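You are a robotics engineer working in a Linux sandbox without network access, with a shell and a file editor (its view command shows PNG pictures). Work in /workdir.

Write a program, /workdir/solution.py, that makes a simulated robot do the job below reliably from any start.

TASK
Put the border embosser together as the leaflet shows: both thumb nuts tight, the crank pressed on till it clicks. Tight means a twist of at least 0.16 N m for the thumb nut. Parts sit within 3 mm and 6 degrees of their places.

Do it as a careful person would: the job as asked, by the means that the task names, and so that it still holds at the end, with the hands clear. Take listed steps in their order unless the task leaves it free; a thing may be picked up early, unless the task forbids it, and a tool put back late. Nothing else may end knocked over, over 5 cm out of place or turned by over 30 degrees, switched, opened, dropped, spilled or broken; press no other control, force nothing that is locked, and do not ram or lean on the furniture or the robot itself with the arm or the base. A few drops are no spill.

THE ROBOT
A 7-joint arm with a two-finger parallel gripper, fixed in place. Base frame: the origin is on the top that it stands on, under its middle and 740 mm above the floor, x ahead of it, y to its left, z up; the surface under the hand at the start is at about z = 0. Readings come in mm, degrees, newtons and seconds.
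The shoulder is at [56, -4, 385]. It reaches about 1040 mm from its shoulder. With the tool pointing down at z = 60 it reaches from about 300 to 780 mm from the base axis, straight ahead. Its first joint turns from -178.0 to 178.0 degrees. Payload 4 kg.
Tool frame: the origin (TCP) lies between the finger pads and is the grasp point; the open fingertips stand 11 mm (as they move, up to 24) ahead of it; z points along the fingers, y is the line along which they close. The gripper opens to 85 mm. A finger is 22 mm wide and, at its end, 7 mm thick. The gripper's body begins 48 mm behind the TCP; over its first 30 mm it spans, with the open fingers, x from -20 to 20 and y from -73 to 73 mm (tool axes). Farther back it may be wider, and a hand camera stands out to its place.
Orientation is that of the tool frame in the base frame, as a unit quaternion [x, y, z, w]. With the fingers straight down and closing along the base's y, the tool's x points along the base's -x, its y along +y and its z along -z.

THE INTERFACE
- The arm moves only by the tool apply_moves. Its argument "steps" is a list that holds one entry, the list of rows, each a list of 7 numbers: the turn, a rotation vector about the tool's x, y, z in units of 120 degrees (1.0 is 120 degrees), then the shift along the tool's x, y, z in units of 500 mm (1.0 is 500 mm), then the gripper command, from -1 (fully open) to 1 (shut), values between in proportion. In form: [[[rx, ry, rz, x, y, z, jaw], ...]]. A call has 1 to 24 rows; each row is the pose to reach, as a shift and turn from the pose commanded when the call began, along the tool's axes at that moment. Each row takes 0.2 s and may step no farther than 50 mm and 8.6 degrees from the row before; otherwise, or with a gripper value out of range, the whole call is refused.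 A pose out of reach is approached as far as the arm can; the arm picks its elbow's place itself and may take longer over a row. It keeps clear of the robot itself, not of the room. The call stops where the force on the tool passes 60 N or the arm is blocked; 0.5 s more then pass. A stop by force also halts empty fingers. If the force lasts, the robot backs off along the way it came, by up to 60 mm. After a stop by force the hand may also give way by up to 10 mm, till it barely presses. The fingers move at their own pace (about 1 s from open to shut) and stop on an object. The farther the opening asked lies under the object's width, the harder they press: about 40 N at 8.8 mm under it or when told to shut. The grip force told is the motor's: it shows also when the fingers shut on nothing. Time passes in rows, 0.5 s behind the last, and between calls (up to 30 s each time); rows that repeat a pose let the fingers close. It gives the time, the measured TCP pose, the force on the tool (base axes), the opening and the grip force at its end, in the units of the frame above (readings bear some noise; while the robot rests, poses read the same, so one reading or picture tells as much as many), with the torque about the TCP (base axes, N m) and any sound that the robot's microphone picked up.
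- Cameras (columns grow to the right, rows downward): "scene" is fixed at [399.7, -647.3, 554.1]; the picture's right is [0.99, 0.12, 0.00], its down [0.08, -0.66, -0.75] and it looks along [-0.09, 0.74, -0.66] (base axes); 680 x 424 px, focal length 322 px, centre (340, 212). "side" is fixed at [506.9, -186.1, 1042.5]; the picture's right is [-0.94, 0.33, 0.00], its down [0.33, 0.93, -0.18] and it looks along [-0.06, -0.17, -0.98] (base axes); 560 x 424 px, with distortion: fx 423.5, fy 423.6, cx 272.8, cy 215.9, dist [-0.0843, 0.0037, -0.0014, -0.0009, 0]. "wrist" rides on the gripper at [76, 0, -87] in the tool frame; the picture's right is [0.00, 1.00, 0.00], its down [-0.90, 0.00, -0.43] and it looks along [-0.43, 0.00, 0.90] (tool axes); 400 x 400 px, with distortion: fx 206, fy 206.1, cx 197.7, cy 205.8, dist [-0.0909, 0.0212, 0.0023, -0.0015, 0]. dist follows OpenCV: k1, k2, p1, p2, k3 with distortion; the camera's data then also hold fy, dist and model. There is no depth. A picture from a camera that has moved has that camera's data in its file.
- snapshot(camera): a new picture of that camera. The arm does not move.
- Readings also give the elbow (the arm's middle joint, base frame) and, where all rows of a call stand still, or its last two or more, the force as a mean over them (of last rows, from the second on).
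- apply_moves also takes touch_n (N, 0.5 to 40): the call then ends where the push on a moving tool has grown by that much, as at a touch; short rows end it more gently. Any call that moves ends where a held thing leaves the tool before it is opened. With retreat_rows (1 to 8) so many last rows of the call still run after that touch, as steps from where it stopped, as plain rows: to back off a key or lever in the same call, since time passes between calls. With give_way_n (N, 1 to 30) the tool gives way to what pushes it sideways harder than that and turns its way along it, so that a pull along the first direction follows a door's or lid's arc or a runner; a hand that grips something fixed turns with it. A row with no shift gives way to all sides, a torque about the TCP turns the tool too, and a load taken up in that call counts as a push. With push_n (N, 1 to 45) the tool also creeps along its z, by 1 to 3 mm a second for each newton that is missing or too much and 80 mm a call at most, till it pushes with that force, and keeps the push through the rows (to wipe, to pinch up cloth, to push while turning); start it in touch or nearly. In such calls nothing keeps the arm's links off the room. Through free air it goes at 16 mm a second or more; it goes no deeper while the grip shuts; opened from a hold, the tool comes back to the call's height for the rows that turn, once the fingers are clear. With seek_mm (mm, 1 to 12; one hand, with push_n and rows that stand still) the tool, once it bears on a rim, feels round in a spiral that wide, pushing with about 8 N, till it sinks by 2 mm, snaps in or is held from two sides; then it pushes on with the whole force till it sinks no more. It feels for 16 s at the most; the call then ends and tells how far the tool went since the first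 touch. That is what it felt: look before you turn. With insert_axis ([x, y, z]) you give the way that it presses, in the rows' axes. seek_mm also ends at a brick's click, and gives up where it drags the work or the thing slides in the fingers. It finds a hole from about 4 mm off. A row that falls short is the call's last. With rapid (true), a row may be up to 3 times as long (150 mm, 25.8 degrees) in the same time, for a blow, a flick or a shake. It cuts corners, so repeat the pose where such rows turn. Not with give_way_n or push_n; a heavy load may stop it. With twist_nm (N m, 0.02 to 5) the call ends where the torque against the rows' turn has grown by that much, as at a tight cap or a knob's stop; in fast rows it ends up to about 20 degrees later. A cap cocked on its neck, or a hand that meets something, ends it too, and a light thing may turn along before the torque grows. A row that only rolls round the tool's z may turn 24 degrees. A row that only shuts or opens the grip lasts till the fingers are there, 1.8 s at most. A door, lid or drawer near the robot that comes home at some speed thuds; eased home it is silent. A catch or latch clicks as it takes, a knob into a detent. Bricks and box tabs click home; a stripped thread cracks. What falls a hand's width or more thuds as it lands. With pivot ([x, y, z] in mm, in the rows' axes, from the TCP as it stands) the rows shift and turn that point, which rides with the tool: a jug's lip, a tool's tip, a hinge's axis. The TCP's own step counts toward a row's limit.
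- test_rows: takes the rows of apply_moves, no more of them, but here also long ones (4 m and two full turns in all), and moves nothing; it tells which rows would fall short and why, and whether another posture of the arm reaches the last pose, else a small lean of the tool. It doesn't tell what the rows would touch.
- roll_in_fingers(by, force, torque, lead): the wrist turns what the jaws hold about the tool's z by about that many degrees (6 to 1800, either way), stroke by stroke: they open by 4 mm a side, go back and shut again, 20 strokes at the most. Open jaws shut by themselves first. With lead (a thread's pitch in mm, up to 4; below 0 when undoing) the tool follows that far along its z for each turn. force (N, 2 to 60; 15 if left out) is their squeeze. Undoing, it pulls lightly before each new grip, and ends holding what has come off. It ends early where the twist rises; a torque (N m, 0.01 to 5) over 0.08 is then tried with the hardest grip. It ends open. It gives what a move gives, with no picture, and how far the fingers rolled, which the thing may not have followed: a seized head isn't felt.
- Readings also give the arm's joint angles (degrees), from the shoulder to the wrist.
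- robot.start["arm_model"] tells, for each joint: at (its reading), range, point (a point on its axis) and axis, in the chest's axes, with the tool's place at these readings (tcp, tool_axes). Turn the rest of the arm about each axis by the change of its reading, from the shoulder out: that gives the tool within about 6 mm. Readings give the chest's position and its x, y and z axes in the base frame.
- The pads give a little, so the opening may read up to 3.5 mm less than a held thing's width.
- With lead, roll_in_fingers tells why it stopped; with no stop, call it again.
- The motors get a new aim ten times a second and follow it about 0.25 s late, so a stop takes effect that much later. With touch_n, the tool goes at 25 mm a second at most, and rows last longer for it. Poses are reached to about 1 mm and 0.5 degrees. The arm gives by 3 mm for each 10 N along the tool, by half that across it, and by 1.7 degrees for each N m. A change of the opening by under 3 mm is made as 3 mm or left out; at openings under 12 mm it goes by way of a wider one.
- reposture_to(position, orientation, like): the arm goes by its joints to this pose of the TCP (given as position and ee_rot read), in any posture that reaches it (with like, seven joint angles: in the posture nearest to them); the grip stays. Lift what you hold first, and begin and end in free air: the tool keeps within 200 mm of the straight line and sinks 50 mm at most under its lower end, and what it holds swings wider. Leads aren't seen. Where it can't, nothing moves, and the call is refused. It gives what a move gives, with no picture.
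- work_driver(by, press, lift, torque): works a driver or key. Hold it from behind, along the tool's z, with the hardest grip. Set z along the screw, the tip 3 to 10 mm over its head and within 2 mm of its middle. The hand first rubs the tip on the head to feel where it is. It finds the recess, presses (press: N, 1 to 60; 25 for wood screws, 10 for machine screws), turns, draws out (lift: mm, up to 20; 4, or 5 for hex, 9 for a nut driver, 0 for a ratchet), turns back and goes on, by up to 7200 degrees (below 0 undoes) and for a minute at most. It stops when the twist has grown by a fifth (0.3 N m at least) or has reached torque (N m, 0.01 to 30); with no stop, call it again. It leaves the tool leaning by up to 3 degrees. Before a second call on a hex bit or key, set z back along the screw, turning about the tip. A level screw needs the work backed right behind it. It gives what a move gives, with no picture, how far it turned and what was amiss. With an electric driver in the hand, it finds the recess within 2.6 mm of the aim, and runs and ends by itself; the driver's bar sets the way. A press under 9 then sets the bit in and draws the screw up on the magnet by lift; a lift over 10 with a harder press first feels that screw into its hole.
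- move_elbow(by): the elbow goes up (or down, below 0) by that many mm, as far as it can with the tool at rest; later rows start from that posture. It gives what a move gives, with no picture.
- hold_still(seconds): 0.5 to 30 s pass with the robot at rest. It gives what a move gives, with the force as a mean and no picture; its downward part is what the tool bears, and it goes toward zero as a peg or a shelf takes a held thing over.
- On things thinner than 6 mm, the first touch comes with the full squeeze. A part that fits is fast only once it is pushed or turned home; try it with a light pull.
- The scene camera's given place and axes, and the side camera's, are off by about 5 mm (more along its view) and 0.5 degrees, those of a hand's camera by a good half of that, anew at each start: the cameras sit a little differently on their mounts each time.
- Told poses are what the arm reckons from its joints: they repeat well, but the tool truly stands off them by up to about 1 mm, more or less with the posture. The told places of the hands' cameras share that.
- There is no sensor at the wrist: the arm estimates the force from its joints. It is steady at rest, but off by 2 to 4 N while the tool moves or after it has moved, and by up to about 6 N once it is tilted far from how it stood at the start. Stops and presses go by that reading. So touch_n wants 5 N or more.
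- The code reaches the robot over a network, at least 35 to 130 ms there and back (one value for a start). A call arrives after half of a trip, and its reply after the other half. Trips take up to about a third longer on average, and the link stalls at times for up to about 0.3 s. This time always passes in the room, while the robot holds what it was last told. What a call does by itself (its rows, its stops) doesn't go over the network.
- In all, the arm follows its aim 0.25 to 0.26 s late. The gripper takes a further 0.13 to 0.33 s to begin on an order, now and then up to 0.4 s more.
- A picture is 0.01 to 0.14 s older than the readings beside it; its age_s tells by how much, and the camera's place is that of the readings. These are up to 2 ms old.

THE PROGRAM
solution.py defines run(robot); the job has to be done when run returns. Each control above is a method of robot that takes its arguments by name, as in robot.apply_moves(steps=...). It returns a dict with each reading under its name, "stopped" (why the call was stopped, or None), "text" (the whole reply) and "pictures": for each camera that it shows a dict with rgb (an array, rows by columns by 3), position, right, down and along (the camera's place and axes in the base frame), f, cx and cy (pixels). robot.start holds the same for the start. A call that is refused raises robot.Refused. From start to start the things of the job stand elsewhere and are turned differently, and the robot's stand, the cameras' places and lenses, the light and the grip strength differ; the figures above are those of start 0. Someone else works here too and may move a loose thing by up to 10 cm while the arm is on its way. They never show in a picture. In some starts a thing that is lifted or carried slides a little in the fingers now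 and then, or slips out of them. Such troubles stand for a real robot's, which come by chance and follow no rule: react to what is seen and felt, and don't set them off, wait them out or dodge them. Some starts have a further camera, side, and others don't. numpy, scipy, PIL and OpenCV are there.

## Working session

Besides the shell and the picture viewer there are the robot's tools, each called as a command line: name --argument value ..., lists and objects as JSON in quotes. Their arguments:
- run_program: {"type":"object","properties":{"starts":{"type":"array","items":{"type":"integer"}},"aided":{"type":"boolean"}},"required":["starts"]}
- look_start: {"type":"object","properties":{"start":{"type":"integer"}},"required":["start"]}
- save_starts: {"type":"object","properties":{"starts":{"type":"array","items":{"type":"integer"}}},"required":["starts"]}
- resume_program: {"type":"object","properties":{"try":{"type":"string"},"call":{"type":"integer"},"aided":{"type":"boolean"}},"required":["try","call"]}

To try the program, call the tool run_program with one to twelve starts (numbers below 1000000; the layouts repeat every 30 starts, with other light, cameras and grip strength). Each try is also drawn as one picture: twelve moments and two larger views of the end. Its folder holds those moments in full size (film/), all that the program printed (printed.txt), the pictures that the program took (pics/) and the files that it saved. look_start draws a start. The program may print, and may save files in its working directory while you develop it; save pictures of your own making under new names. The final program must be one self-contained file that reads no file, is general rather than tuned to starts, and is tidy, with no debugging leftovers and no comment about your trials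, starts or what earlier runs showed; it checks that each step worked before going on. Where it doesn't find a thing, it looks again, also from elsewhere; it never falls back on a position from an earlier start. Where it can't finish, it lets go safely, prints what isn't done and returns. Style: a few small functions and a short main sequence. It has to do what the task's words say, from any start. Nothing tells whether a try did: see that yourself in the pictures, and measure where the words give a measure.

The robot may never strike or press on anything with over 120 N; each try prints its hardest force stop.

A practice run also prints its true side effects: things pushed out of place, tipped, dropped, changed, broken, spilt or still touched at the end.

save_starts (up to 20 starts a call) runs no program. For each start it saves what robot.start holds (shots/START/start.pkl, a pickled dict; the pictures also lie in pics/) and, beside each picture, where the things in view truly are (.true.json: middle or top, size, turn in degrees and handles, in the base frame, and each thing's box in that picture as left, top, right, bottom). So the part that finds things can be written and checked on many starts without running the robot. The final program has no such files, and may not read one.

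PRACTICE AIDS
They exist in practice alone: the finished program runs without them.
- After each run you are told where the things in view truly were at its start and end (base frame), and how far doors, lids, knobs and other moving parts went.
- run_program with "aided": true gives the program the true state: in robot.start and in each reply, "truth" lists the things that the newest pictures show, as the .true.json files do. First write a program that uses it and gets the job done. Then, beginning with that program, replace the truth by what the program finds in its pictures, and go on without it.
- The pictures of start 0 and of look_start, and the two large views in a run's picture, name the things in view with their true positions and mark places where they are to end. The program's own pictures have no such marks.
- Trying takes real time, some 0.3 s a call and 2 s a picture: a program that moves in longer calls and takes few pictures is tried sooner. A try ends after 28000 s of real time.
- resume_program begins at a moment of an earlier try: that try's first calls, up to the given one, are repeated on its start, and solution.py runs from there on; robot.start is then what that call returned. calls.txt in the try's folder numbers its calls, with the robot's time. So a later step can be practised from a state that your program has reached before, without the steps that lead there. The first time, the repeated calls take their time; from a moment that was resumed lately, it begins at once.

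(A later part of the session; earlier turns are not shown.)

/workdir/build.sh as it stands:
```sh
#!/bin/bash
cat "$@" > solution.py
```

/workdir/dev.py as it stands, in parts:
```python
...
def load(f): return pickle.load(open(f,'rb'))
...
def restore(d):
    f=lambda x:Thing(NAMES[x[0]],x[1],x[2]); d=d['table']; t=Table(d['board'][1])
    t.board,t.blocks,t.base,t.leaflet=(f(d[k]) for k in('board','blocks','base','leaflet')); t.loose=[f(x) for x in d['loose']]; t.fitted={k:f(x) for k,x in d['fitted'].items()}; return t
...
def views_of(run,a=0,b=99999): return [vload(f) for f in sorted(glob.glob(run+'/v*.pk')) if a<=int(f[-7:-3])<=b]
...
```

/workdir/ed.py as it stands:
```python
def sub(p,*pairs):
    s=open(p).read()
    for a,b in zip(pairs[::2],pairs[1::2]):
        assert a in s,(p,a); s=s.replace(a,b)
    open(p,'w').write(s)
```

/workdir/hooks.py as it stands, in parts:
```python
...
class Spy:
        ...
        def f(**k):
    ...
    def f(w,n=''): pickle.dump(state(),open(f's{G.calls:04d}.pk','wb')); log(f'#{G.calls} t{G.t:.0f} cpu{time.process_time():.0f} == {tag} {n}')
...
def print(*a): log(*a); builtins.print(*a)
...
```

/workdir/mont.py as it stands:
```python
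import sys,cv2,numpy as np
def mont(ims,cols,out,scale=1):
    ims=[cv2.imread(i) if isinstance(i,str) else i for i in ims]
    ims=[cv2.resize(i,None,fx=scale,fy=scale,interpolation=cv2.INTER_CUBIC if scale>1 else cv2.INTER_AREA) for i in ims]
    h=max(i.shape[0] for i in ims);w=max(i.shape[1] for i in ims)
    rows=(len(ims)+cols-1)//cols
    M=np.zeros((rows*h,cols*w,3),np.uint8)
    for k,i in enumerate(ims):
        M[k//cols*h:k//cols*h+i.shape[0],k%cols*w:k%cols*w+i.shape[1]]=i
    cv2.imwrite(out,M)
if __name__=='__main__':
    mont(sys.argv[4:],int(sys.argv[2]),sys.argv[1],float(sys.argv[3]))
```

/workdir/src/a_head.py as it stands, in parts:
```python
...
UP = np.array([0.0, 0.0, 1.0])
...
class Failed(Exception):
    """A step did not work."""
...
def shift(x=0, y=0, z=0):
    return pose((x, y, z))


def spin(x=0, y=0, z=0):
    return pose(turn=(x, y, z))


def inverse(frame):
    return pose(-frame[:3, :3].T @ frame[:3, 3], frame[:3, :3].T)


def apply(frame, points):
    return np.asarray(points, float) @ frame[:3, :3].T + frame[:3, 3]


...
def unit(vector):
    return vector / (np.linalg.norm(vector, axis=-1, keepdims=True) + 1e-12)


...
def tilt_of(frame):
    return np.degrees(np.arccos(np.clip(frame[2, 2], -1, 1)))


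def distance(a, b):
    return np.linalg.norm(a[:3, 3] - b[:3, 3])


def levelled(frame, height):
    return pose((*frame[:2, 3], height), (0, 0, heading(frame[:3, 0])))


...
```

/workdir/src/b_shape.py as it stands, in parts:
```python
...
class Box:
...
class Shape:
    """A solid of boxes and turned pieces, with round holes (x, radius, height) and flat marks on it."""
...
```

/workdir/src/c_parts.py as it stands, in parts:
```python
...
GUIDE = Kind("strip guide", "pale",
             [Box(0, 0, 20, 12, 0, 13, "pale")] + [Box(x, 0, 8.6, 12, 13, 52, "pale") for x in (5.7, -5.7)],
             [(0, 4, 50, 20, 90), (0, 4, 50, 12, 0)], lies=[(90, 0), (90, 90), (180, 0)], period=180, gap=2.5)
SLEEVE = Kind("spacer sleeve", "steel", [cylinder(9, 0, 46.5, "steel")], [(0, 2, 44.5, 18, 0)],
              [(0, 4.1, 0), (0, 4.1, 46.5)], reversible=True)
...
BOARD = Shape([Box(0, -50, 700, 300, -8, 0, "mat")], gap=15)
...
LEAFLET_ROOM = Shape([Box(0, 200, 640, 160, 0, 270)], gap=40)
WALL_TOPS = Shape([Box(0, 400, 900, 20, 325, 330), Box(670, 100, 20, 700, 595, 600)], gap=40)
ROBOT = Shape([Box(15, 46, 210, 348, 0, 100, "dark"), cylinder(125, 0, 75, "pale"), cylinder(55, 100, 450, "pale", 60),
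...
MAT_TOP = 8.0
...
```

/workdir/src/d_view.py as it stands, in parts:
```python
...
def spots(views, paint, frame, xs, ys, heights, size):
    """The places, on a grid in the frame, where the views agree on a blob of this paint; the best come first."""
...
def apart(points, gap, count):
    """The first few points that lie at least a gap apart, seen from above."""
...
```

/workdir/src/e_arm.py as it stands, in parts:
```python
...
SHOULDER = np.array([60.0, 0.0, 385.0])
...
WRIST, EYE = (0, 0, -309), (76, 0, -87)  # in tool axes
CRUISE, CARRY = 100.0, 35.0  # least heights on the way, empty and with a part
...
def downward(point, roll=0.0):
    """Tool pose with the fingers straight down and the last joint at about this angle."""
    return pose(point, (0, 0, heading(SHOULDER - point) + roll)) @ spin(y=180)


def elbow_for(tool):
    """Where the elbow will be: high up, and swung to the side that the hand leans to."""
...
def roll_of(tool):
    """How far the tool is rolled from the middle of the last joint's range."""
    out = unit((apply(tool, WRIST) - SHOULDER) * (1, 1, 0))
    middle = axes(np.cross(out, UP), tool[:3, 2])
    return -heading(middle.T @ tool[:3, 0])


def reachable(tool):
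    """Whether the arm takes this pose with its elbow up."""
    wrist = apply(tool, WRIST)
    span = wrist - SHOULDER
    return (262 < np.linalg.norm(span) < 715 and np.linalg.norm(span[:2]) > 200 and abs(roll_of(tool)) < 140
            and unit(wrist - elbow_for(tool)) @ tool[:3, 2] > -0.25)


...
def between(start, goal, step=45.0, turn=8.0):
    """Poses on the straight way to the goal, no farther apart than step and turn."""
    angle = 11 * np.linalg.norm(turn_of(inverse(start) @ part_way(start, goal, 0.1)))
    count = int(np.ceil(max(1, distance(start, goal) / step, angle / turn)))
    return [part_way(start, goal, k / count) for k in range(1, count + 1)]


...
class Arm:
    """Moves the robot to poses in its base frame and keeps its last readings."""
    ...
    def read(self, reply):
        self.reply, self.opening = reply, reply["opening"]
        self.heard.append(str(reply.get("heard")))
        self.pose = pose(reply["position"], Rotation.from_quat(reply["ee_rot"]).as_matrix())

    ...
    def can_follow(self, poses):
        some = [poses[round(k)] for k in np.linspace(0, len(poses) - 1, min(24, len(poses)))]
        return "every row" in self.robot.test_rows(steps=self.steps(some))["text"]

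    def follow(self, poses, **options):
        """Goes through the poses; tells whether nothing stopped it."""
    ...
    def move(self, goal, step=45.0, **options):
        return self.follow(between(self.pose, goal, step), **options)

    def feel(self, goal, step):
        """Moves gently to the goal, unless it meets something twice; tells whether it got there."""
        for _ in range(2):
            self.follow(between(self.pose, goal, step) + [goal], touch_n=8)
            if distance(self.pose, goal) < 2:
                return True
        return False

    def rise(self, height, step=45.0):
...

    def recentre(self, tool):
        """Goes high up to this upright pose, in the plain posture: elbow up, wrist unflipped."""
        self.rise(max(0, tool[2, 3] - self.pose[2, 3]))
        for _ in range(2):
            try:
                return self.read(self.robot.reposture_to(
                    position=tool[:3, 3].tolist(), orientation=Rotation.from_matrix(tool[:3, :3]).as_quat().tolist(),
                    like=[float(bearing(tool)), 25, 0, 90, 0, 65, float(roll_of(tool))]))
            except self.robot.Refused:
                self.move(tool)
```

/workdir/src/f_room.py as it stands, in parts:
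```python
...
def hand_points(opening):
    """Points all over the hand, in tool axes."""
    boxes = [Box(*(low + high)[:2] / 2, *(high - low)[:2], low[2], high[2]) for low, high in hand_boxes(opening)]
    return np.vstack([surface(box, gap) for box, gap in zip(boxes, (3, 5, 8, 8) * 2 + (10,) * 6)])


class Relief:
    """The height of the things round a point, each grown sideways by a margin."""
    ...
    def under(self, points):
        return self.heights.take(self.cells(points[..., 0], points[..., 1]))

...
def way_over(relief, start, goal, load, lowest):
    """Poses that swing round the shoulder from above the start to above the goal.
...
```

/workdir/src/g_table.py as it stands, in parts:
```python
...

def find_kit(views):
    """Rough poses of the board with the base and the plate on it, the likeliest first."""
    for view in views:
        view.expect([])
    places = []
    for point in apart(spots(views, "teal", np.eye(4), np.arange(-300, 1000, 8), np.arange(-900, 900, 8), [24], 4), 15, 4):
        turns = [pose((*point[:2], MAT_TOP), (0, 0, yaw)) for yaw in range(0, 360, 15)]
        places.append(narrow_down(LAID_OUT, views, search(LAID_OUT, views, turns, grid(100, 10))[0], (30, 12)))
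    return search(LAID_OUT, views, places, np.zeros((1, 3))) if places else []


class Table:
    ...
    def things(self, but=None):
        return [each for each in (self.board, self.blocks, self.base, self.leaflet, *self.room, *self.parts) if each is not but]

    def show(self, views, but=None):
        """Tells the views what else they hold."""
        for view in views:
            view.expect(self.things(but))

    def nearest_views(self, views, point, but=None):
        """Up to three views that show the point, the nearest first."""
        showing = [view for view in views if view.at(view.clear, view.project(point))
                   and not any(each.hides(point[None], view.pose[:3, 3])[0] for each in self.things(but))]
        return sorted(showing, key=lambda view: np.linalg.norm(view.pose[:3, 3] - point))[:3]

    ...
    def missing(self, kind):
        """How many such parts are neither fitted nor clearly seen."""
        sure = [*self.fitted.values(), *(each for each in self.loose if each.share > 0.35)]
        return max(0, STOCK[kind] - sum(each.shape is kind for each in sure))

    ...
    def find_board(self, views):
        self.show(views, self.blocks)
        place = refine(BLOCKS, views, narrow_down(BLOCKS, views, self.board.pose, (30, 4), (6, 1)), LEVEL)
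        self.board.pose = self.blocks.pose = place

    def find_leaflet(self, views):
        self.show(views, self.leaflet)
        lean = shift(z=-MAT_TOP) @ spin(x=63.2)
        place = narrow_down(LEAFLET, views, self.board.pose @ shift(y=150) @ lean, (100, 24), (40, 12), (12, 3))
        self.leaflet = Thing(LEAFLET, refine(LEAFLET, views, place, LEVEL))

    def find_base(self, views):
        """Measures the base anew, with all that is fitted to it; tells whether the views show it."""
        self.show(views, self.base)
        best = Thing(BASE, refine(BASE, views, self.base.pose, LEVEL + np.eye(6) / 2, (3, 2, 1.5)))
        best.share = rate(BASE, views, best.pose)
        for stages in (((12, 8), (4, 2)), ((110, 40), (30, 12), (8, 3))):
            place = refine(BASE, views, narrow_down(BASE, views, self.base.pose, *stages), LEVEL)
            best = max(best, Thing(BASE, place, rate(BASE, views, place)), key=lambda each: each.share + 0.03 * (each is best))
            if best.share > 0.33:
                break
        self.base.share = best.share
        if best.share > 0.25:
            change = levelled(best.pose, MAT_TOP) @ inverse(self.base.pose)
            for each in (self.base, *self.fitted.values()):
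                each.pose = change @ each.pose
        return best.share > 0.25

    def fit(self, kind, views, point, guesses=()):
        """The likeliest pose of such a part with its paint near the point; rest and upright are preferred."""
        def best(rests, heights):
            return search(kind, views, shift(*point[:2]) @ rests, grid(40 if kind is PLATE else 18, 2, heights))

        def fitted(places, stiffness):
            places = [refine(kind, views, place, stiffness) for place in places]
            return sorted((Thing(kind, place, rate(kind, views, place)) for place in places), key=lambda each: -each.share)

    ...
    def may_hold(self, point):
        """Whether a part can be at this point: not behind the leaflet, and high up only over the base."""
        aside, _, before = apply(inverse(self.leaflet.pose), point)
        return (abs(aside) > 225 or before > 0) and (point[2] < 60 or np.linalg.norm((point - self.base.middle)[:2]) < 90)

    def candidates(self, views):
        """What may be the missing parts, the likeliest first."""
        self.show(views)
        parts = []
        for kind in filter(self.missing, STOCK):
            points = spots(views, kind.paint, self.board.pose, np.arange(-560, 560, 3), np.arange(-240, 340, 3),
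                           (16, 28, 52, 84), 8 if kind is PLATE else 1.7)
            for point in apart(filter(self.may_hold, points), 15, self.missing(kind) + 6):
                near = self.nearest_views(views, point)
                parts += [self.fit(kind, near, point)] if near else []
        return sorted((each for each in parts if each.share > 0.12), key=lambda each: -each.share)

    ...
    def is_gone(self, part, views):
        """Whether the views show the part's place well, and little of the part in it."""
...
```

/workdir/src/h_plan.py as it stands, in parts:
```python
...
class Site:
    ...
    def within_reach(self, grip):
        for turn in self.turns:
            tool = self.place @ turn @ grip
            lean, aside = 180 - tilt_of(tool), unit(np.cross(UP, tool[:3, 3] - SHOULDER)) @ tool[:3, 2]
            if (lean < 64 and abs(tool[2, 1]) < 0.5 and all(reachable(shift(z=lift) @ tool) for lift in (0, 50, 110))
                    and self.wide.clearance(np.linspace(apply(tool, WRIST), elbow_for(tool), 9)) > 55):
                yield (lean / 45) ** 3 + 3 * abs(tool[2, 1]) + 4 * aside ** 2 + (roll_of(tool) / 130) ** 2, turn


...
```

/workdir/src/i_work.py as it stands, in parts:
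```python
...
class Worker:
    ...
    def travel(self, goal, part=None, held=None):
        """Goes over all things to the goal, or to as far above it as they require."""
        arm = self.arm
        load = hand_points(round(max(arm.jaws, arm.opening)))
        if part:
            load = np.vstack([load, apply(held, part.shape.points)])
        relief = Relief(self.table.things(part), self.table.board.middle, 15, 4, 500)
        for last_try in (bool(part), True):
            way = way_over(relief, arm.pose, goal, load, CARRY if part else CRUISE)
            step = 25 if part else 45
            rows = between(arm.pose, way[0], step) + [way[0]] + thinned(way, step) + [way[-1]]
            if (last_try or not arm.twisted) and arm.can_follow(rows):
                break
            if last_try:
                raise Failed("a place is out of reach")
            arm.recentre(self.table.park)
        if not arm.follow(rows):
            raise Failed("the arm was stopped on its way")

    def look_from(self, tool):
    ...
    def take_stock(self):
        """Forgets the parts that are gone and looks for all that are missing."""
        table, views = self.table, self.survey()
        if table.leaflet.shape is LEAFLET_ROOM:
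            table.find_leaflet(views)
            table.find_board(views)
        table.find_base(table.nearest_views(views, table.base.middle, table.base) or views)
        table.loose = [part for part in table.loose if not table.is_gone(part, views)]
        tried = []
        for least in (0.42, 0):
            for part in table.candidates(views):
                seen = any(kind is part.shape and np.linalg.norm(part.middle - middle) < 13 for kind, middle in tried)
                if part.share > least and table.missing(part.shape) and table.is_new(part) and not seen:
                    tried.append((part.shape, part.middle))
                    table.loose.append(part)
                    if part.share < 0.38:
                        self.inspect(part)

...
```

```bash
cd /workdir && cat > x3.py <<'E'

def run(robot):
    import pickle
    arm=Arm(robot); rng=np.random.default_rng(1); out=[]
    def side():
        w=apply(arm.pose,WRIST); s=unit(np.cross(UP,w-SHOULDER)); return (arm.reply['elbow']-SHOULDER)@s,(elbow_for(arm.pose)-SHOULDER)@s
    def rec(tag):
        out.append((tag,arm.pose,np.array(arm.reply['elbow']),np.array(arm.reply['joint angles'])))
        return '%s %.0f(%.0f) j%s'%(tag,*side(),np.round(arm.reply['joint angles']).astype(int)[[2,4,5,6]].tolist())
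    n=0
    while n<26:
        p=np.array([rng.uniform(450,560),rng.uniform(30,110),150.]); lean=rng.uniform(25,60); az=rng.uniform(0,360); roll=rng.uniform(-135,135)
        d=np.array([np.cos(np.radians(az)),np.sin(np.radians(az)),0])
        tool=shift(*p)@spin(*np.cross(d,UP)*lean)@shift(*-p)@downward(p,roll)
        aside=unit(np.cross(UP,p-SHOULDER))@tool[:3,2]
        if abs(tool[2,1])>0.5 or abs(aside)<0.25 or not all(reachable(shift(z=l)@tool) for l in (-20,50,110)): continue
        n+=1
        arm.recentre(downward((500,60,330)))
        top=shift(z=70)@tool
        rows=between(arm.pose,top)+[top]
        if not arm.can_follow(rows): print('cannot',round(lean),round(az),round(roll)); continue
        t=f'lean {lean:.0f} out {d[0]:.1f} aside {aside:.2f} roll {roll_of(tool):.0f} span {np.linalg.norm(apply(tool,WRIST)-SHOULDER):.0f}: '
        arm.follow(rows); t+=rec('top')
        arm.move(tool,10); t+=' | '+rec('low')
        arm.move(top,20)
        try: arm.read(robot.move_elbow(by=300)); t+=' | '+rec('up')
        except robot.Refused as e: t+=' REF '+str(e)[:60]
        t+=' d%.1f'%distance(arm.pose,top)
        arm.move(tool,10); t+=' | '+rec('low2')
        print(t)
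    print(arm.reply['text'][:300])
    pickle.dump(out,open('elb.pk','wb'))
E
./build.sh src/[a-e]_*.py x3.py
```

```text
(no output)
```

run_program --starts '[126]' --aided true

```text
start 126: the program ran to its end; ended at 416 s after 208 calls; force stops 0; side effects: none; picture: runs/030_start126/film.png
truly, at the start (base frame, mm): bronze bush middle [519.0, 245.0, 10.0], turned 155.0 degrees; bronze bush middle [386.0, 98.0, 16.0], turned 97.0 degrees; bronze bush middle [590.0, -27.0, 16.0], turned -126.0 degrees; bronze bush middle [404.0, 281.0, 16.0], turned -116.0 degrees; brass pattern roller middle [517.0, -148.0, 51.0], turned 155.0 degrees; rubber roller middle [325.0, 77.0, 43.0], turned -84.0 degrees; strip guide middle [615.0, -205.0, 34.0], turned 115.0 degrees; spacer sleeve middle [668.0, -145.0, 31.0], turned 135.0 degrees; strip guide middle [254.0, 156.0, 34.0], turned 155.0 degrees; spacer sleeve middle [315.0, 209.0, 31.0], turned 135.0 degrees; bridge plate middle [535.0, 76.0, 22.0], turned 135.0 degrees; thumb nut middle [532.0, 190.0, 15.0], turned -143.0 degrees; thumb nut middle [462.0, 218.0, 15.0], turned -122.0 degrees; hand crank middle [334.0, 308.0, 17.0], turned 51.0 degrees; border embosser leaflet middle [343.0, -221.0, 133.0], turned 141.0 degrees; embosser base middle [463.0, 4.0, 50.0], turned 135.0 degrees
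truly, at the end (base frame, mm): bronze bush middle [519.0, 245.0, 10.0], turned 155.0 degrees; bronze bush middle [386.0, 98.0, 16.0], turned 97.0 degrees; bronze bush middle [590.0, -27.0, 16.0], turned -126.0 degrees; bronze bush middle [404.0, 281.0, 16.0], turned -116.0 degrees; brass pattern roller middle [517.0, -148.0, 51.0], turned 155.0 degrees; rubber roller middle [325.0, 77.0, 43.0], turned -84.0 degrees; strip guide middle [615.0, -205.0, 34.0], turned 115.0 degrees; spacer sleeve middle [668.0, -145.0, 31.0], turned 135.0 degrees; strip guide middle [254.0, 156.0, 34.0], turned 155.0 degrees; spacer sleeve middle [315.0, 209.0, 31.0], turned 135.0 degrees; bridge plate middle [535.0, 76.0, 22.0], turned 135.0 degrees; thumb nut middle [532.0, 190.0, 15.0], turned -143.0 degrees; thumb nut middle [462.0, 218.0, 15.0], turned -122.0 degrees; hand crank middle [334.0, 308.0, 17.0], turned 51.0 degrees; border embosser board middle [498.0, 39.0, 13.0], turned 135.0 degrees; embosser base middle [463.0, 4.0, 50.0], turned 135.0 degrees
de -0.51 roll -121 span 446: top 137(191) j[45, 10, 32, -126] | low 147(192) j[42, 7, 24, -128] | up 59(189) j[21, 37, 38, -149] d0.5 | low2 78(192) j[24, 40, 29, -157]
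lean 39 out 0.1 aside 0.61 roll 119 span 472: top -137(-191) j[-40, -14, 46, 121] | low -142(-192) j[-37, -13, 38, 125] | up -67(-191) j[-19, -34, 51, 138] d0.6 | low2 -74(-192) j[-19, -35, 44, 144]
lean 47 out -0.7 aside 0.56 roll -7 span 648: top -5(-94) j[0, -25, 102, -12] | low -5(-93) j[0, -25, 97, -10] | up -7(-95) j[0, -25, 102, -12] d0.3 | low2 -6(-96) j[0, -25, 96, -9]
lean 35 out 0.2 aside -0.57 roll -92 span 502: top 80(170) j[28, 18, 55, -94] | low 90(173) j[28, 17, 47, -98] | up 65(169) j[23, 22, 57, -97] d0.8 | low2 71(172) j[22, 23, 48, -103]
lean 32 out -0.5 aside -0.45 roll 0 span 560: top 6(116) j[4, 20, 77, -2] | low 8(118) j[4, 20, 69, -5] | up 6(115) j[4, 19, 77, -2] d0.4 | low2 8(117) j[4, 20, 70, -5]
lean 28 out -0.1 aside -0.47 roll 20 span 473: top -5(150) j[1, 28, 61, 5] | low 1(153) j[2, 30, 52, 0] | up -4(150) j[1, 28, 61, 6] d0.3 | low2 1(152) j[2, 30, 52, 1]
lean 40 out -0.4 aside -0.57 roll -118 span 577: top 95(130) j[33, 5, 79, -103] | low 99(131) j[32, 3, 72, -105] | up 39(130) j[15, 18, 81, -113] d0.6 | low2 44(132) j[15, 17, 74, -116]
lean 28 out 0.2 aside 0.45 roll -3 span 419: top -29(-172) j[-8, -34, 45, 22] | low -45(-175) j[-12, -38, 34, 29] | up -28(-172) j[-8, -35, 45, 22] d1.2 | low2 -42(-175) j[-11, -39, 35, 30]
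lean 37 out 0.7 aside -0.48 roll -46 span 335: top 141(212) j[50, 28, 18, -69] | low 170(213) j[48, 24, 5, -72] | up 65(212) j[26, 56, 28, -96] d0.8 | low2 123(213) j[36, 66, 13, -113]
lean 53 out -0.1 aside 0.80 roll -14 span 480: top -19(-205) j[-4, -47, 70, 4] | low -23(-204) j[-4, -48, 65, 10] | up -21(-204) j[-4, -46, 70, 4] d0.7 | low2 -24(-204) j[-5, -48, 64, 10]
lean 29 out 0.3 aside -0.48 roll 70 span 488: top -30(163) j[-8, 42, 58, 43] | low -26(165) j[-6, 45, 51, 37] | up -31(163) j[-8, 42, 58, 44] d0.5 | low2 -26(164) j[-6, 45, 51, 38]
lean 44 out 0.2 aside 0.64 roll 106 span 422: top -146(-215) j[-41, -27, 36, 122] | low -160(-215) j[-40, -25, 27, 126] | up -48(-215) j[-13, -51, 48, 143] d0.8 | low2 -62(-216) j[-14, -55, 41, 153]
time_s: 415.6
position: [507.4, 68.7, 150.1]
ee_rot: [0.689, 0.62, 0.307, -0.215]
wrist_force: [-1.0, 0.8, -0.4]
moment: [0.0, -0.04, -0.13]
opening: 85.2
finger_force: 0.0
joint angles: [-29.6, 49.3, -14.5, 111.0, -55.4, 41.1, 152.6]
elbow: [334.0, -161.9, 659.9]
joints allow a turn about the tool'
```

```bash
cd /workdir && head -14 runs/030_start126/printed.txt | cut -c1-230; python3 - <<'E'
import pickle
d=pickle.load(open('/workdir/shots/0/start.pkl','rb'))
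print(d['arm_model'])
E
```

```text
lean 30 out 0.9 aside -0.26 roll -61 span 339: top 96(153) j[39, 13, 8, -74] | low 116(156) j[36, 10, -6, -76] | up 76(152) j[32, 36, 10, -98] d1.2 | low2 126(153) j[39, 33, -6, -100]
lean 37 out 0.2 aside -0.59 roll -79 span 497: top 76(176) j[26, 22, 54, -84] | low 85(178) j[26, 21, 46, -88] | up 58(176) j[21, 26, 56, -88] d0.6 | low2 65(178) j[20, 27, 48, -94]
lean 39 out 0.3 aside 0.58 roll -37 span 411: top -17(-207) j[-3, -52, 49, 3] | low -30(-209) j[-6, -59, 42, 14] | up -17(-207) j[-4, -53, 49, 3] d0.3 | low2 -31(-209) j[-7, -59, 41, 15]
lean 46 out -0.1 aside 0.71 roll 125 span 491: top -147(-196) j[-42, -15, 51, 123] | low -156(-197) j[-40, -13, 44, 126] | up -64(-196) j[-18, -37, 59, 141] d0.5 | low2 -71(-197) j[-18, -39, 51, 148]
lean 32 out 0.3 aside -0.52 roll -105 span 482: top 93(170) j[33, 14, 49, -107] | low 104(172) j[32, 12, 41, -110] | up 14(169) j[7, 34, 55, -124] d0.2 | low2 20(172) j[8, 36, 47, -130]
lean 48 out -0.2 aside -0.71 roll 55 span 529: top -32(167) j[-8, 40, 83, 44] | low -31(168) j[-7, 41, 76, 39] | up -31(168) j[-8, 40, 82, 44] d0.7 | low2 -30(168) j[-7, 41, 76, 39]
lean 47 out 0.3 aside -0.72 roll 87 span 433: top -33(215) j[-8, 57, 65, 51] | low -30(215) j[-6, 61, 60, 43] | up -33(215) j[-8, 57, 66, 51] d0.5 | low2 -30(215) j[-6, 61, 60, 43]
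lean 57 out 0.5 aside -0.81 roll 53 span 421: top -23(229) j[-5, 60, 70, 18] | low -20(228) j[-3, 64, 65, 10] | up -24(229) j[-5, 60, 70, 19] d1.2 | low2 -20(227) j[-4, 64, 65, 11]
lean 52 out 0.2 aside 0.74 roll 127 span 448: top -170(-220) j[-46, -25, 40, 137] | low -182(-221) j[-44, -23, 32, 142] | up -16(-220) j[-3, -59, 61, 166] d0.9 | low2 -24(-220) j[-5, -63, 55, 174]
lean 31 out -0.7 aside 0.44 roll -30 span 510: top 2(-124) j[3, -23, 72, -21] | low 1(-126) j[2, -24, 64, -18] | up 2(-124) j[3, -23, 73, -21] d1.0 | low2 0(-127) j[2, -24, 64, -18]
lean 34 out 0.1 aside -0.56 roll 27 span 455: top -10(176) j[-1, 37, 60, 6] | low -3(179) j[1, 41, 51, -1] | up -9(177) j[-1, 37, 60, 6] d0.9 | low2 -2(179) j[1, 40, 51, -1]
lean 32 out -0.2 aside 0.53 roll -26 span 482: top 3(-162) j[3, -34, 64, -9] | low -1(-164) j[1, -36, 56, -3] | up 1(-161) j[2, -33, 64, -9] d0.6 | low2 -2(-164) j[1, -36, 56, -4]
lean 59 out 0.2 aside -0.86 roll 29 span 517: top -17(194) j[-3, 49, 82, 18] | low -15(193) j[-2, 50, 77, 12] | up -17(195) j[-3, 49, 82, 18] d0.5 | low2 -14(193) j[-2, 50, 77, 12]
lean 32 out 0.7 aside 0.33 roll 18 span 293: top -133(-185) j[-47, -35, 6, 54] | low -180(-185) j[-48, -30, -11, 56] | up -29(-185) j[-10, -79, 24, 96] d0.7 | low2 -23(-185) j[-5, -112, 26, 133]
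{'at': [-41.51, 24.05, 5.15, 99.16, -2.5, 56.9, -132.47], 'range': [[-175.0, 175.0], [-126.0, 126.0], [-175.0, 175.0], [2.0, 145.0], [-175.0, 175.0], [-117.0, 117.0], [-175.0, 175.0]], 'point': [[60.0, 0.0, -128.3], [56.4, -4.0, 0.0], [116.4, -65.6, 192.1], [185.2, -118.0, 384.0], [307.6, -242.5, 270.0], [367.6, -307.9, 212.1], [367.7, -307.8, 44.7]], 'axis': [[0.0, 0.0, 1.0], [0.6627, 0.7488, 0.0], [-0.3052, 0.2701, -0.9132], [0.7214, 0.6915, -0.0366], [-0.5651, 0.6184, 0.5461], [0.7382, 0.6746, 0.0], [0.0, -0.0001, 1.0]], 'slides': [False, False, False, False, False, False, False], 'tcp': [367.7, -307.8, -97.4], 'tool_axes': [[-1.0, 0.0008, 0.0], [0.0008, 1.0, 0.0001], [0.0, 0.0001, -1.0]]}
```

```bash
cd /workdir && cat > d37.py <<'E'
from dev import *
run='runs/029_start127'
a=load(run+'/v0563.pk'); b=load(run+'/v0567.pk'); W=restore(b['state']); B=inverse(W.board.pose)
goal=shift(z=40-b['pose'][2,3])@b['pose']
relief=Relief(W.things(),W.board.middle,15,4,500); load_=hand_points(85)
way=way_over(relief,a['pose'],goal,load_,CRUISE)
for w in way:
    p=apply(w,load_); k=np.argmin(p[:,2]-relief.under(p)); print(apply(B,w[:3,3]),apply(B,p[k]),relief.under(p[k]))
E
python3 d37.py; sed -n 563,572p runs/029_start127/calls.txt; cat > d38.py <<'E'
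from dev import *
for run in sorted(glob.glob('runs/02[89]_*')):
    for f in sorted(glob.glob(run+'/v*.pk')):
        d=load(f)
        if d['pose'][2,3]>350: print(run,f[-7:-3],d['pose'][:3,3],round(180-tilt_of(d['pose'])))
E
python3 d38.py
```

```text
[ 223.97 -224.    119.04] [ 223.41 -176.24  107.95] 27.52585
[ 222.7  -218.03  119.04] [ 222.81 -174.18  106.45] 27.52585
[ 221.49 -212.07  119.04] [ 221.19 -170.34  105.05] 25.720304
[ 220.32 -206.1   119.04] [ 226.19 -157.28  101.93] 21.976507
[ 219.21 -200.14  119.04] [ 225.8  -152.74   99.83] 21.976507
[ 218.15 -194.17  119.04] [ 220.74 -146.96   98.48] 21.976507
[ 217.14 -188.21  119.04] [ 215.68 -141.41   97.45] 21.976507
[ 216.19 -182.25  119.04] [ 210.65 -136.07   96.75] 21.976507
[ 215.28 -176.28  119.04] [ 205.71 -130.95   96.41] 21.976505
[ 214.43 -170.32  119.04] [ 202.92 -130.85   97.3 ] 21.604061
[ 213.52 -164.33  654.9 ] [ 198.43 -125.91  633.47] 18.715153
[ 212.76 -158.37  679.51] [ 238.26 -196.09  670.  ] 27.48542
[ 212.07 -152.42  679.51] [388.18  49.25 928.68] 900.0
[ 211.43 -146.47  679.51] [385.62  60.04 904.06] 900.0
563 1187.8 s snapshot
564 1190.0 s test_rows
565 1197.0 s apply_moves
566 1198.1 s hold_still
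567 1198.2 s snapshot
568 1199.9 s apply_moves
569 1210.1 s apply_moves
570 1220.3 s apply_moves
571 1227.9 s apply_moves
572 1229.0 s apply_moves
runs/028_start103 0635 [188.1 406.9 668.7] 40
runs/029_start127 0567 [163.8 427.1 685.2] 41
```

```bash
cd /workdir && python3 - <<'E'
import cv2,glob,numpy as np
fs=sorted(glob.glob('runs/029_start127/film/*.png'))
ims=[cv2.imread(fs[k]) for k in (0,10)]
print([i.shape for i in ims]); 
g=sorted(glob.glob('runs/029_start127/pics/000*.png')); print(g)
ims+= [cv2.imread(f) for f in g if 'wrist' not in f]
h=max(i.shape[0] for i in ims)
cv2.imwrite('v/a.png',np.hstack([cv2.copyMakeBorder(i,0,h-i.shape[0],0,0,0) for i in ims[1:]]))
E
```

```text
[(400, 640, 3), (400, 640, 3)]
['runs/029_start127/pics/000_scene.png', 'runs/029_start127/pics/000_side.png', 'runs/029_start127/pics/000_wrist.png']
```

View /workdir/v/a.png

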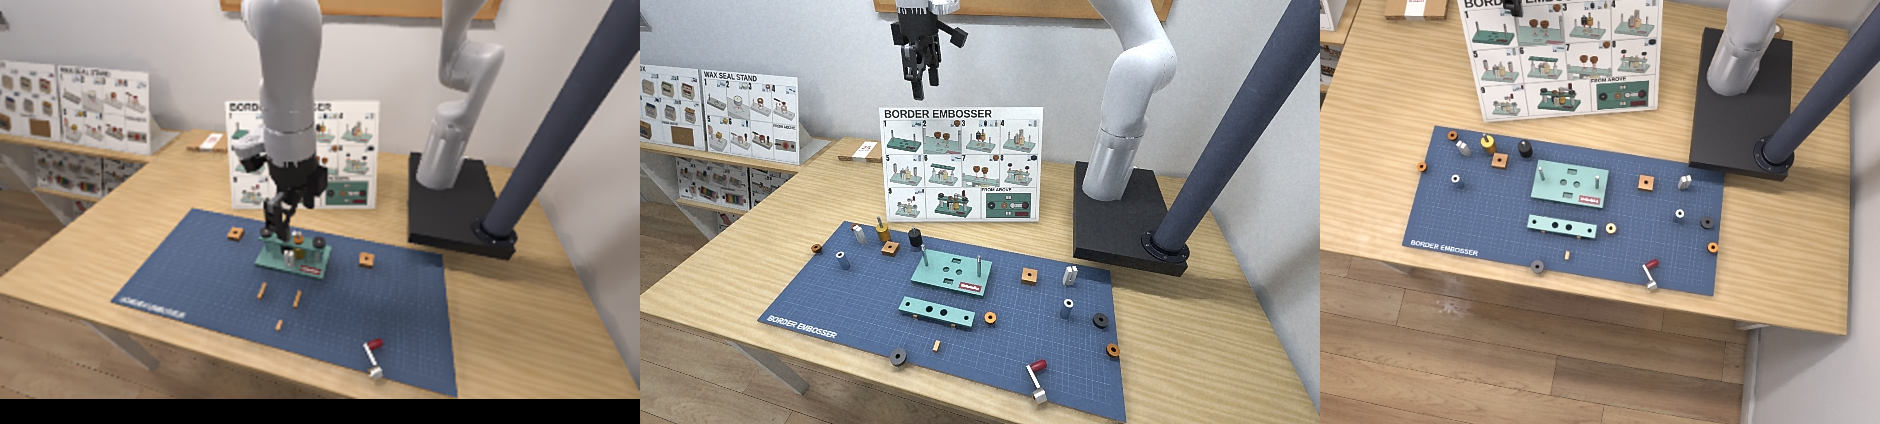

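```bash
cd /workdir
cat b2.py; sed -n '40,$p' dev.py; cat ed.py
```

```text
# benchmark of first surveys: ranks and shares of true and false candidates
from dev import *
import re
for run in sorted(glob.glob('runs/0*/log.txt')):
    run=os.path.dirname(run)
    if not re.search(sys.argv[1],run): continue
    L=open(run+'/log.txt').read(); ns=[int(x) for x in re.findall(r'#(\d+) t\d+ cpu\d+ == stock',L)]
    for n in ns[:int(os.environ.get('N',1))]:
        V=views_of(run,n+1,n+60)[:10]
        if len(V)<10: continue
        W=restore(V[-1].d['state']); t0=time.time(); T={}
        if W.leaflet.shape is LEAFLET_ROOM: W.find_leaflet(V); W.find_board(V)
        for v in V: T.update({(kind_of(t),tuple(t['centre'])):t for t in v.d['truth'] if kind_of(t) and 'board' not in t['name']})
        W.loose=[p for p in W.loose if not W.is_gone(p,V)]; o=''
        want=[t for t in T.values() if all(np.linalg.norm(p.middle-t['centre'])>13 for p in W.parts)]
        for least in (0.42,0.12):
            o+=' ||'
            for p in W.candidates(V):
                K=p.shape
                if p.share<least or not W.missing(K) or not W.is_new(p): continue
                hit=[t for t in want if SH[kind_of(t)] is K and np.linalg.norm(p.middle-t['centre'])<12]
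                if hit:
                    t=hit[0]; want.remove(t); dt=min(abs(tilt_of(p.pose)-x) for x in (t['tilt'],180-t['tilt'])[:len(K.flips)])
                    if dt>10 or least<.4: o+=f" {nm(K)[:3]}{p.share*100:.0f}"+(f"(t{tilt_of(p.pose):.0f}/{t['tilt']})" if dt>10 else '')
                    p.share=max(p.share,.4); W.loose.append(p)
                else:
                    o+=f" X{nm(K)[:3]}{p.share*100:.0f}{apply(inverse(W.board.pose),p.middle).round()}"
                    if p.share>.42: W.loose.append(p)
        for t in want: o+=f" MISSED {kind_of(t)}{apply(inverse(W.board.pose),t['centre']).round()}t{t['tilt']} "
        print(run[5:],n,o,'%.0fs'%(time.time()-t0))
    v=View(pic,cam,d['pose'],d['opening']); v.d=d; v.tool=d['pose']; v.n=int(f[-7:-3]); return v
def views_of(run,a=0,b=99999): return [vload(f) for f in sorted(glob.glob(run+'/v*.pk')) if a<=int(f[-7:-3])<=b]
def sheet(V,cols=4,size=400,things=None,out='v/a.png'):
    ims=[]
    for v in V:
        im=cv2.resize(v.picture['rgb'][...,::-1],(size,size),interpolation=cv2.INTER_CUBIC)
        for t in (things or []):
            if apply(inverse(v.pose),t.middle)[2]>20:
                for q in v.lines(t.shape,t.pose)[1]: cv2.circle(im,tuple(np.round((q+.5)*size/400).astype(int)),0,(0,255,0),-1)
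        cv2.putText(im,str(v.n),(3,14),0,.5,(0,255,255)); ims.append(im)
    ims+=[ims[0]*0]*(-len(ims)%cols); cv2.imwrite(out,np.vstack([np.hstack(ims[k:k+cols]) for k in range(0,len(ims),cols)]))
def sub(p,*pairs):
    s=open(p).read()
    for a,b in zip(pairs[::2],pairs[1::2]):
        assert a in s,(p,a); s=s.replace(a,b)
    open(p,'w').write(s)
```

```bash
cd /workdir && export OMP_NUM_THREADS=1; (timeout 570 python3 b2.py '029_start1(2[0-5])' > /tmp/a.txt 2>&1 &); timeout 570 python3 b2.py '029_start1(2[6-9]|[34])' > /tmp/b.txt 2>&1; sleep 20; cat /tmp/a.txt /tmp/b.txt | sed 's/\.  */ /g; s/\[ */[/g' | cut -c1-420
```

```text
029_start120 22  || || SLE51 BUS40 NUT40 XSLE18[537 -243 1.] XSLE13[456 -242 1.] MISSED sleeve[250 -39 23.]t0  37s
029_start121 22  || XGUI43[554 -236 2.] || SLE52 XSLE27[251 37 23.] XSLE14[438 -242 1.] XSLE14[411 -241 1.] MISSED guide[254 39 26.]t0  MISSED sleeve[249 -41 23.]t0  36s
029_start123 22  || || NUT41 GUI40 BUS40 BUS40 NUT38 BRA34 65s
029_start124 22  || || BUS40 46s
029_start125 22  || || NUT32 48s
029_start126 22  || || GUI42 BUS41 BUS40 BRA39 NUT39 SLE38 NUT35 BUS32 62s
029_start127 22  || || BUS46 NUT40 BUS39 44s
029_start136 22  || || BUS41 NUT39 XGUI38[539 -264 2.] GUI38 BUS35 BUS32 62s
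029_start138 22  || || BUS47 BUS39 NUT37 NUT36 59s
029_start140 22  || || BUS41 NUT39 55s
029_start142 22  || || NUT38 51s
029_start143 22  || || NUT44 BUS29 45s
```

```bash
cd /workdir && export OMP_NUM_THREADS=1; cat > d39.py <<'E'
from dev import *
for run in sys.argv[1:]:
    V=views_of(run,23,82)[:10]; W=restore(V[-1].d['state']); W.find_leaflet(V); W.find_board(V); W.show(V); B=inverse(W.board.pose)
    for kind in (SLEEVE,GUIDE):
        for y0 in (-240,-300):
            pts=spots(V,kind.paint,W.board.pose,np.arange(-560,560,3),np.arange(y0,340,3),(16,28,52,84),1.7)
            print(kind.name,y0,[apply(B,p).round().astype(int).tolist() for p in apart(filter(W.may_hold,pts),15,12)])
    for x,y in ((255,40),(-255,40)):
        p=apply(W.board.pose,(x,y,44)); f=W.fit(GUIDE,W.nearest_views(V,p),p); print(apply(B,f.middle),tilt_of(f.pose),f.share,[v.n for v in W.nearest_views(V,p)])
E
python3 d39.py runs/029_start120 runs/029_start121
```

```text
spacer sleeve -240 [[-254, 39, 44], [256, 42, 20], [511, -240, 8], [-287, -75, 8], [529, -186, 44], [-116, -78, 8], [559, -186, 44], [424, -240, 8], [385, -210, 44], [-251, -39, 44], [430, -213, 44], [250, -39, 44]]
spacer sleeve -300 [[-254, 39, 44], [256, 42, 20], [-287, -75, 8], [529, -186, 44], [-116, -78, 8], [559, -219, 20], [484, -231, 8], [559, -186, 44], [313, -300, 44], [391, -213, 44], [415, -213, 44], [532, -240, 8]]
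strip guide -240 [[-254, 39, 44], [256, 42, 20], [511, -240, 8], [-287, -75, 8], [-116, -78, 8], [514, -189, 44], [427, -240, 8], [559, -183, 44], [-251, -39, 44], [382, -210, 44], [430, -216, 44], [250, -39, 44]]
strip guide -300 [[-254, 39, 44], [256, 42, 20], [-287, -75, 8], [-116, -78, 8], [514, -189, 44], [547, -225, 20], [484, -231, 8], [559, -183, 44], [391, -213, 44], [532, -240, 8], [313, -300, 44], [406, -231, 20]]
[254.66  40.44  25.77] 0.0018612600337681673 0.43483377828598313 [42, 38, 51]
[-254.74   40.24   25.82] 0.001008199316255955 0.5158750129541838 [63, 59, 26]
spacer sleeve -240 [[-254, 39, 44], [256, 42, 20], [514, -240, 8], [-20, -198, 20], [532, -183, 44], [559, -186, 44], [559, -213, 20], [10, -201, 20], [-251, -39, 44], [418, -240, 8], [403, -213, 44], [424, -210, 44]]
spacer sleeve -300 [[-254, 39, 44], [256, 42, 20], [-20, -198, 20], [532, -183, 44], [559, -186, 44], [559, -213, 20], [481, -231, 8], [517, -237, 8], [538, -240, 8], [313, -300, 44], [10, -201, 20], [-251, -39, 44]]
strip guide -240 [[-254, 39, 44], [253, 39, 20], [514, -240, 8], [-23, -201, 8], [532, -183, 44], [559, -189, 44], [559, -216, 20], [-251, -39, 44], [10, -201, 20], [418, -240, 8], [250, -39, 44], [397, -213, 44]]
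strip guide -300 [[-254, 39, 44], [253, 39, 20], [-23, -201, 8], [532, -183, 44], [559, -189, 44], [559, -216, 20], [493, -234, 8], [517, -237, 8], [538, -240, 8], [-251, -39, 44], [10, -201, 20], [313, -300, 44]]
[254.71  39.74  25.88] 0.0010356313041013524 0.3921736160806177 [42, 38, 51]
[-255.04   40.31   26.23] 0.0012590811015010448 0.5189075617596665 [63, 59, 26]
```

```bash
cd /workdir && export OMP_NUM_THREADS=1; python3 - <<'E'
from ed import sub
sub('src/g_table.py',
'''            change = levelled(best.pose, MAT_TOP) @ inverse(self.base.pose)
            for each in (self.base, *self.fitted.values()):
                each.pose = change @ each.pose
''','''            back, self.base.pose = inverse(self.base.pose), levelled(best.pose, MAT_TOP)
            for each in self.fitted.values():
                each.pose = self.base.pose @ back @ each.pose
''',
'''    def candidates(self, views):
        """What may be the missing parts, the likeliest first."""
''','''    def by_the_mat(self, point):
        return (abs(apply(inverse(self.board.pose), point) - BOARD.middle)[:2] < (370, 175)).all()

    def candidates(self, views):
        """What may be the missing parts, the likeliest first."""
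''',
'''            for point in apart(filter(self.may_hold, points), 15, self.missing(kind) + 6):
                near = self.nearest_views(views, point)
                parts += [self.fit(kind, near, point)] if near else []
''','''            for inside, spare in ((True, 6), (False, 3)):
                some = [point for point in points if self.may_hold(point) and self.by_the_mat(point) == inside]
                for point in apart(some, 15, self.missing(kind) + spare):
                    near = self.nearest_views(views, point)
                    parts += [self.fit(kind, near, point)] if near else []
''',
'if each.share > 0.35)]','if each.share > SURE)]',
'''def find_kit(views):''','''SURE = 0.35  # the share of a part that has to be seen for it to count as found


def find_kit(views):''')
sub('src/i_work.py',
'''        table.loose = [part for part in table.loose if not table.is_gone(part, views)]
        tried = []
        for least in (0.42, 0):
            for part in table.candidates(views):
''','''        doubtful, tried = [part for part in table.loose if part.share <= SURE], []
        table.loose = [part for part in table.loose if part.share > SURE and not table.is_gone(part, views)]
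        for least in (0.42, 0):
            for part in table.candidates(views) + doubtful:
''',
'''                    if part.share < 0.38:
''','''                    if part.share < 0.38 or not table.by_the_mat(part.middle):
''',
'''        if not arm.follow(rows):
            raise Failed("the arm was stopped on its way")
''','''        count = 24 if min(map(tilt_of, rows)) > 160 else 4
        for first in range(0, len(rows), count):
            if not arm.follow(rows[first:first + count]):
                raise Failed("the arm was stopped on its way")
            if apply(inverse(self.table.board.pose), arm.reply["elbow"])[0] > WALL - 170:
                arm.raise_elbow()
''')
sub('src/e_arm.py',
'''    def recentre(self, tool):''','''    def raise_elbow(self):
        with contextlib.suppress(self.robot.Refused):
            self.read(self.robot.move_elbow(by=300))

    def recentre(self, tool):''',
'''            if distance(self.pose, goal) < 2:
                return True
        return False
''','''            if distance(self.pose, goal) < 2 or "blocked" in (self.reply["stopped"] or ""):
                break
        return distance(self.pose, goal) < 2
''')
sub('src/c_parts.py',
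'''WALL_TOPS = Shape([Box(0, 400, 900, 20, 325, 330), Box(670, 100, 20, 700, 595, 600)], gap=40)''',
'''WALL = 660.0  # how far to the right of the base the room ends
WALL_TOPS = Shape([Box(0, 400, 900, 20, 325, 330), Box(WALL + 10, 100, 20, 700, 595, 600)], gap=40)''')
sub('src/h_plan.py','''np.linspace(apply(tool, WRIST), elbow_for(tool), 9)) > 55''','''np.linspace(apply(tool, (0, 0, -370)), elbow_for(tool), 9)) > 55''')
E
git -C /workdir status >/dev/null 2>&1; cat d31.py; python3 d29.py runs/029_start124 520 548 crank
```

```text
# Monte Carlo of crank plans over layouts
from dev import *
from d13 import table_for
rng=np.random.default_rng(int(sys.argv[3]) if len(sys.argv)>3 else 0)
def settle(kind,P):
    t=tilt_of(P)
    if t>170: return shift(z=-1.5)@P
    if t>45: return nudged(kind,P,np.r_[rng.normal(0,1,2),-1.5-2*(t>95),unit(np.cross(UP,P[:3,2]))*(90-t)+(0,0,rng.normal(0,2))])
    return P
def chain(W,part,seat):
    o=''
    for k in range(5):
        pl=plan_move(W,part,seat,lambda:0)
        if not pl: return o+' NONE'
        g=pl.put.goal; tp=part.pose@pl.pick.turn@pl.grip; part.pose=settle(part.shape,g.host.pose@g.seat.place)
        tip=apply(pl.grip,(0,0,tip_depth(pl.width)))
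        o+=f" {'D' if g.host is W.base else 'U' if tilt_of(part.pose)<20 else 'L'}{180-tilt_of(tp):.0f}/{180-tilt_of(g.seat.place@pl.put.turn@pl.grip):.0f} w{pl.width}"+(f" y{tip[1]:.0f}z{tip[2]:.0f}" if part.shape is CRANK else '')+(f" g{pl.pick.gap}" if pl.pick.gap<7 else '')+(f" G{pl.put.gap}" if pl.put.gap<7 else '')+';'
        if g.host is W.base: return o
    return o+' LOOP'
def advance(W,upto):
    for n,seat in enumerate(SEATS[:upto]):
        part=min((p for p in W.loose if p.shape is seat.kind),key=lambda p:tilt_of(p.pose))
        part.pose=W.base.pose@seat.place@shift(z=-8.2*(seat.kind is NUT)); W.loose.remove(part); W.fitted[n]=part
def layout(s):
    W=table_for(s); W.loose.pop(0); return W
if __name__=='__main__':
  for s in range(int(sys.argv[1]),int(sys.argv[2])):
    W=layout(s); advance(W,13); part=W.loose[0]; t0=time.time()
    m=apply(inverse(W.board.pose),part.middle); floor=8*(m[2]>6 or m[1]>-213)
    R=CRANK.resting(spin(z=heading(part.pose[:3,2]))@spin(y=90)@spin(z=86 if part.pose[2,1]>0 else 274)); R[:2,3]+=(part.middle-apply(R,CRANK.middle))[:2]; R[2,3]+=floor; part.pose=R
    print(s,m.round(),'sh',apply(inverse(W.board.pose),SHOULDER)[:2].round(),chain(W,part,SEATS[13]),'%.0fs'%(time.time()-t0),flush=True)
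521 [([545.0, 482.0, 13.0], 90)]
525 [([545.0, 482.0, 13.0], 90)]
529 [([545.0, 482.0, 13.0], 90)]
533 [([545.0, 482.0, 13.0], 90)]
537 [([545.0, 482.0, 13.0], 90)]
541 [([545.0, 482.0, 13.0], 90)]
545 [([545.0, 482.0, 13.0], 90)]
```

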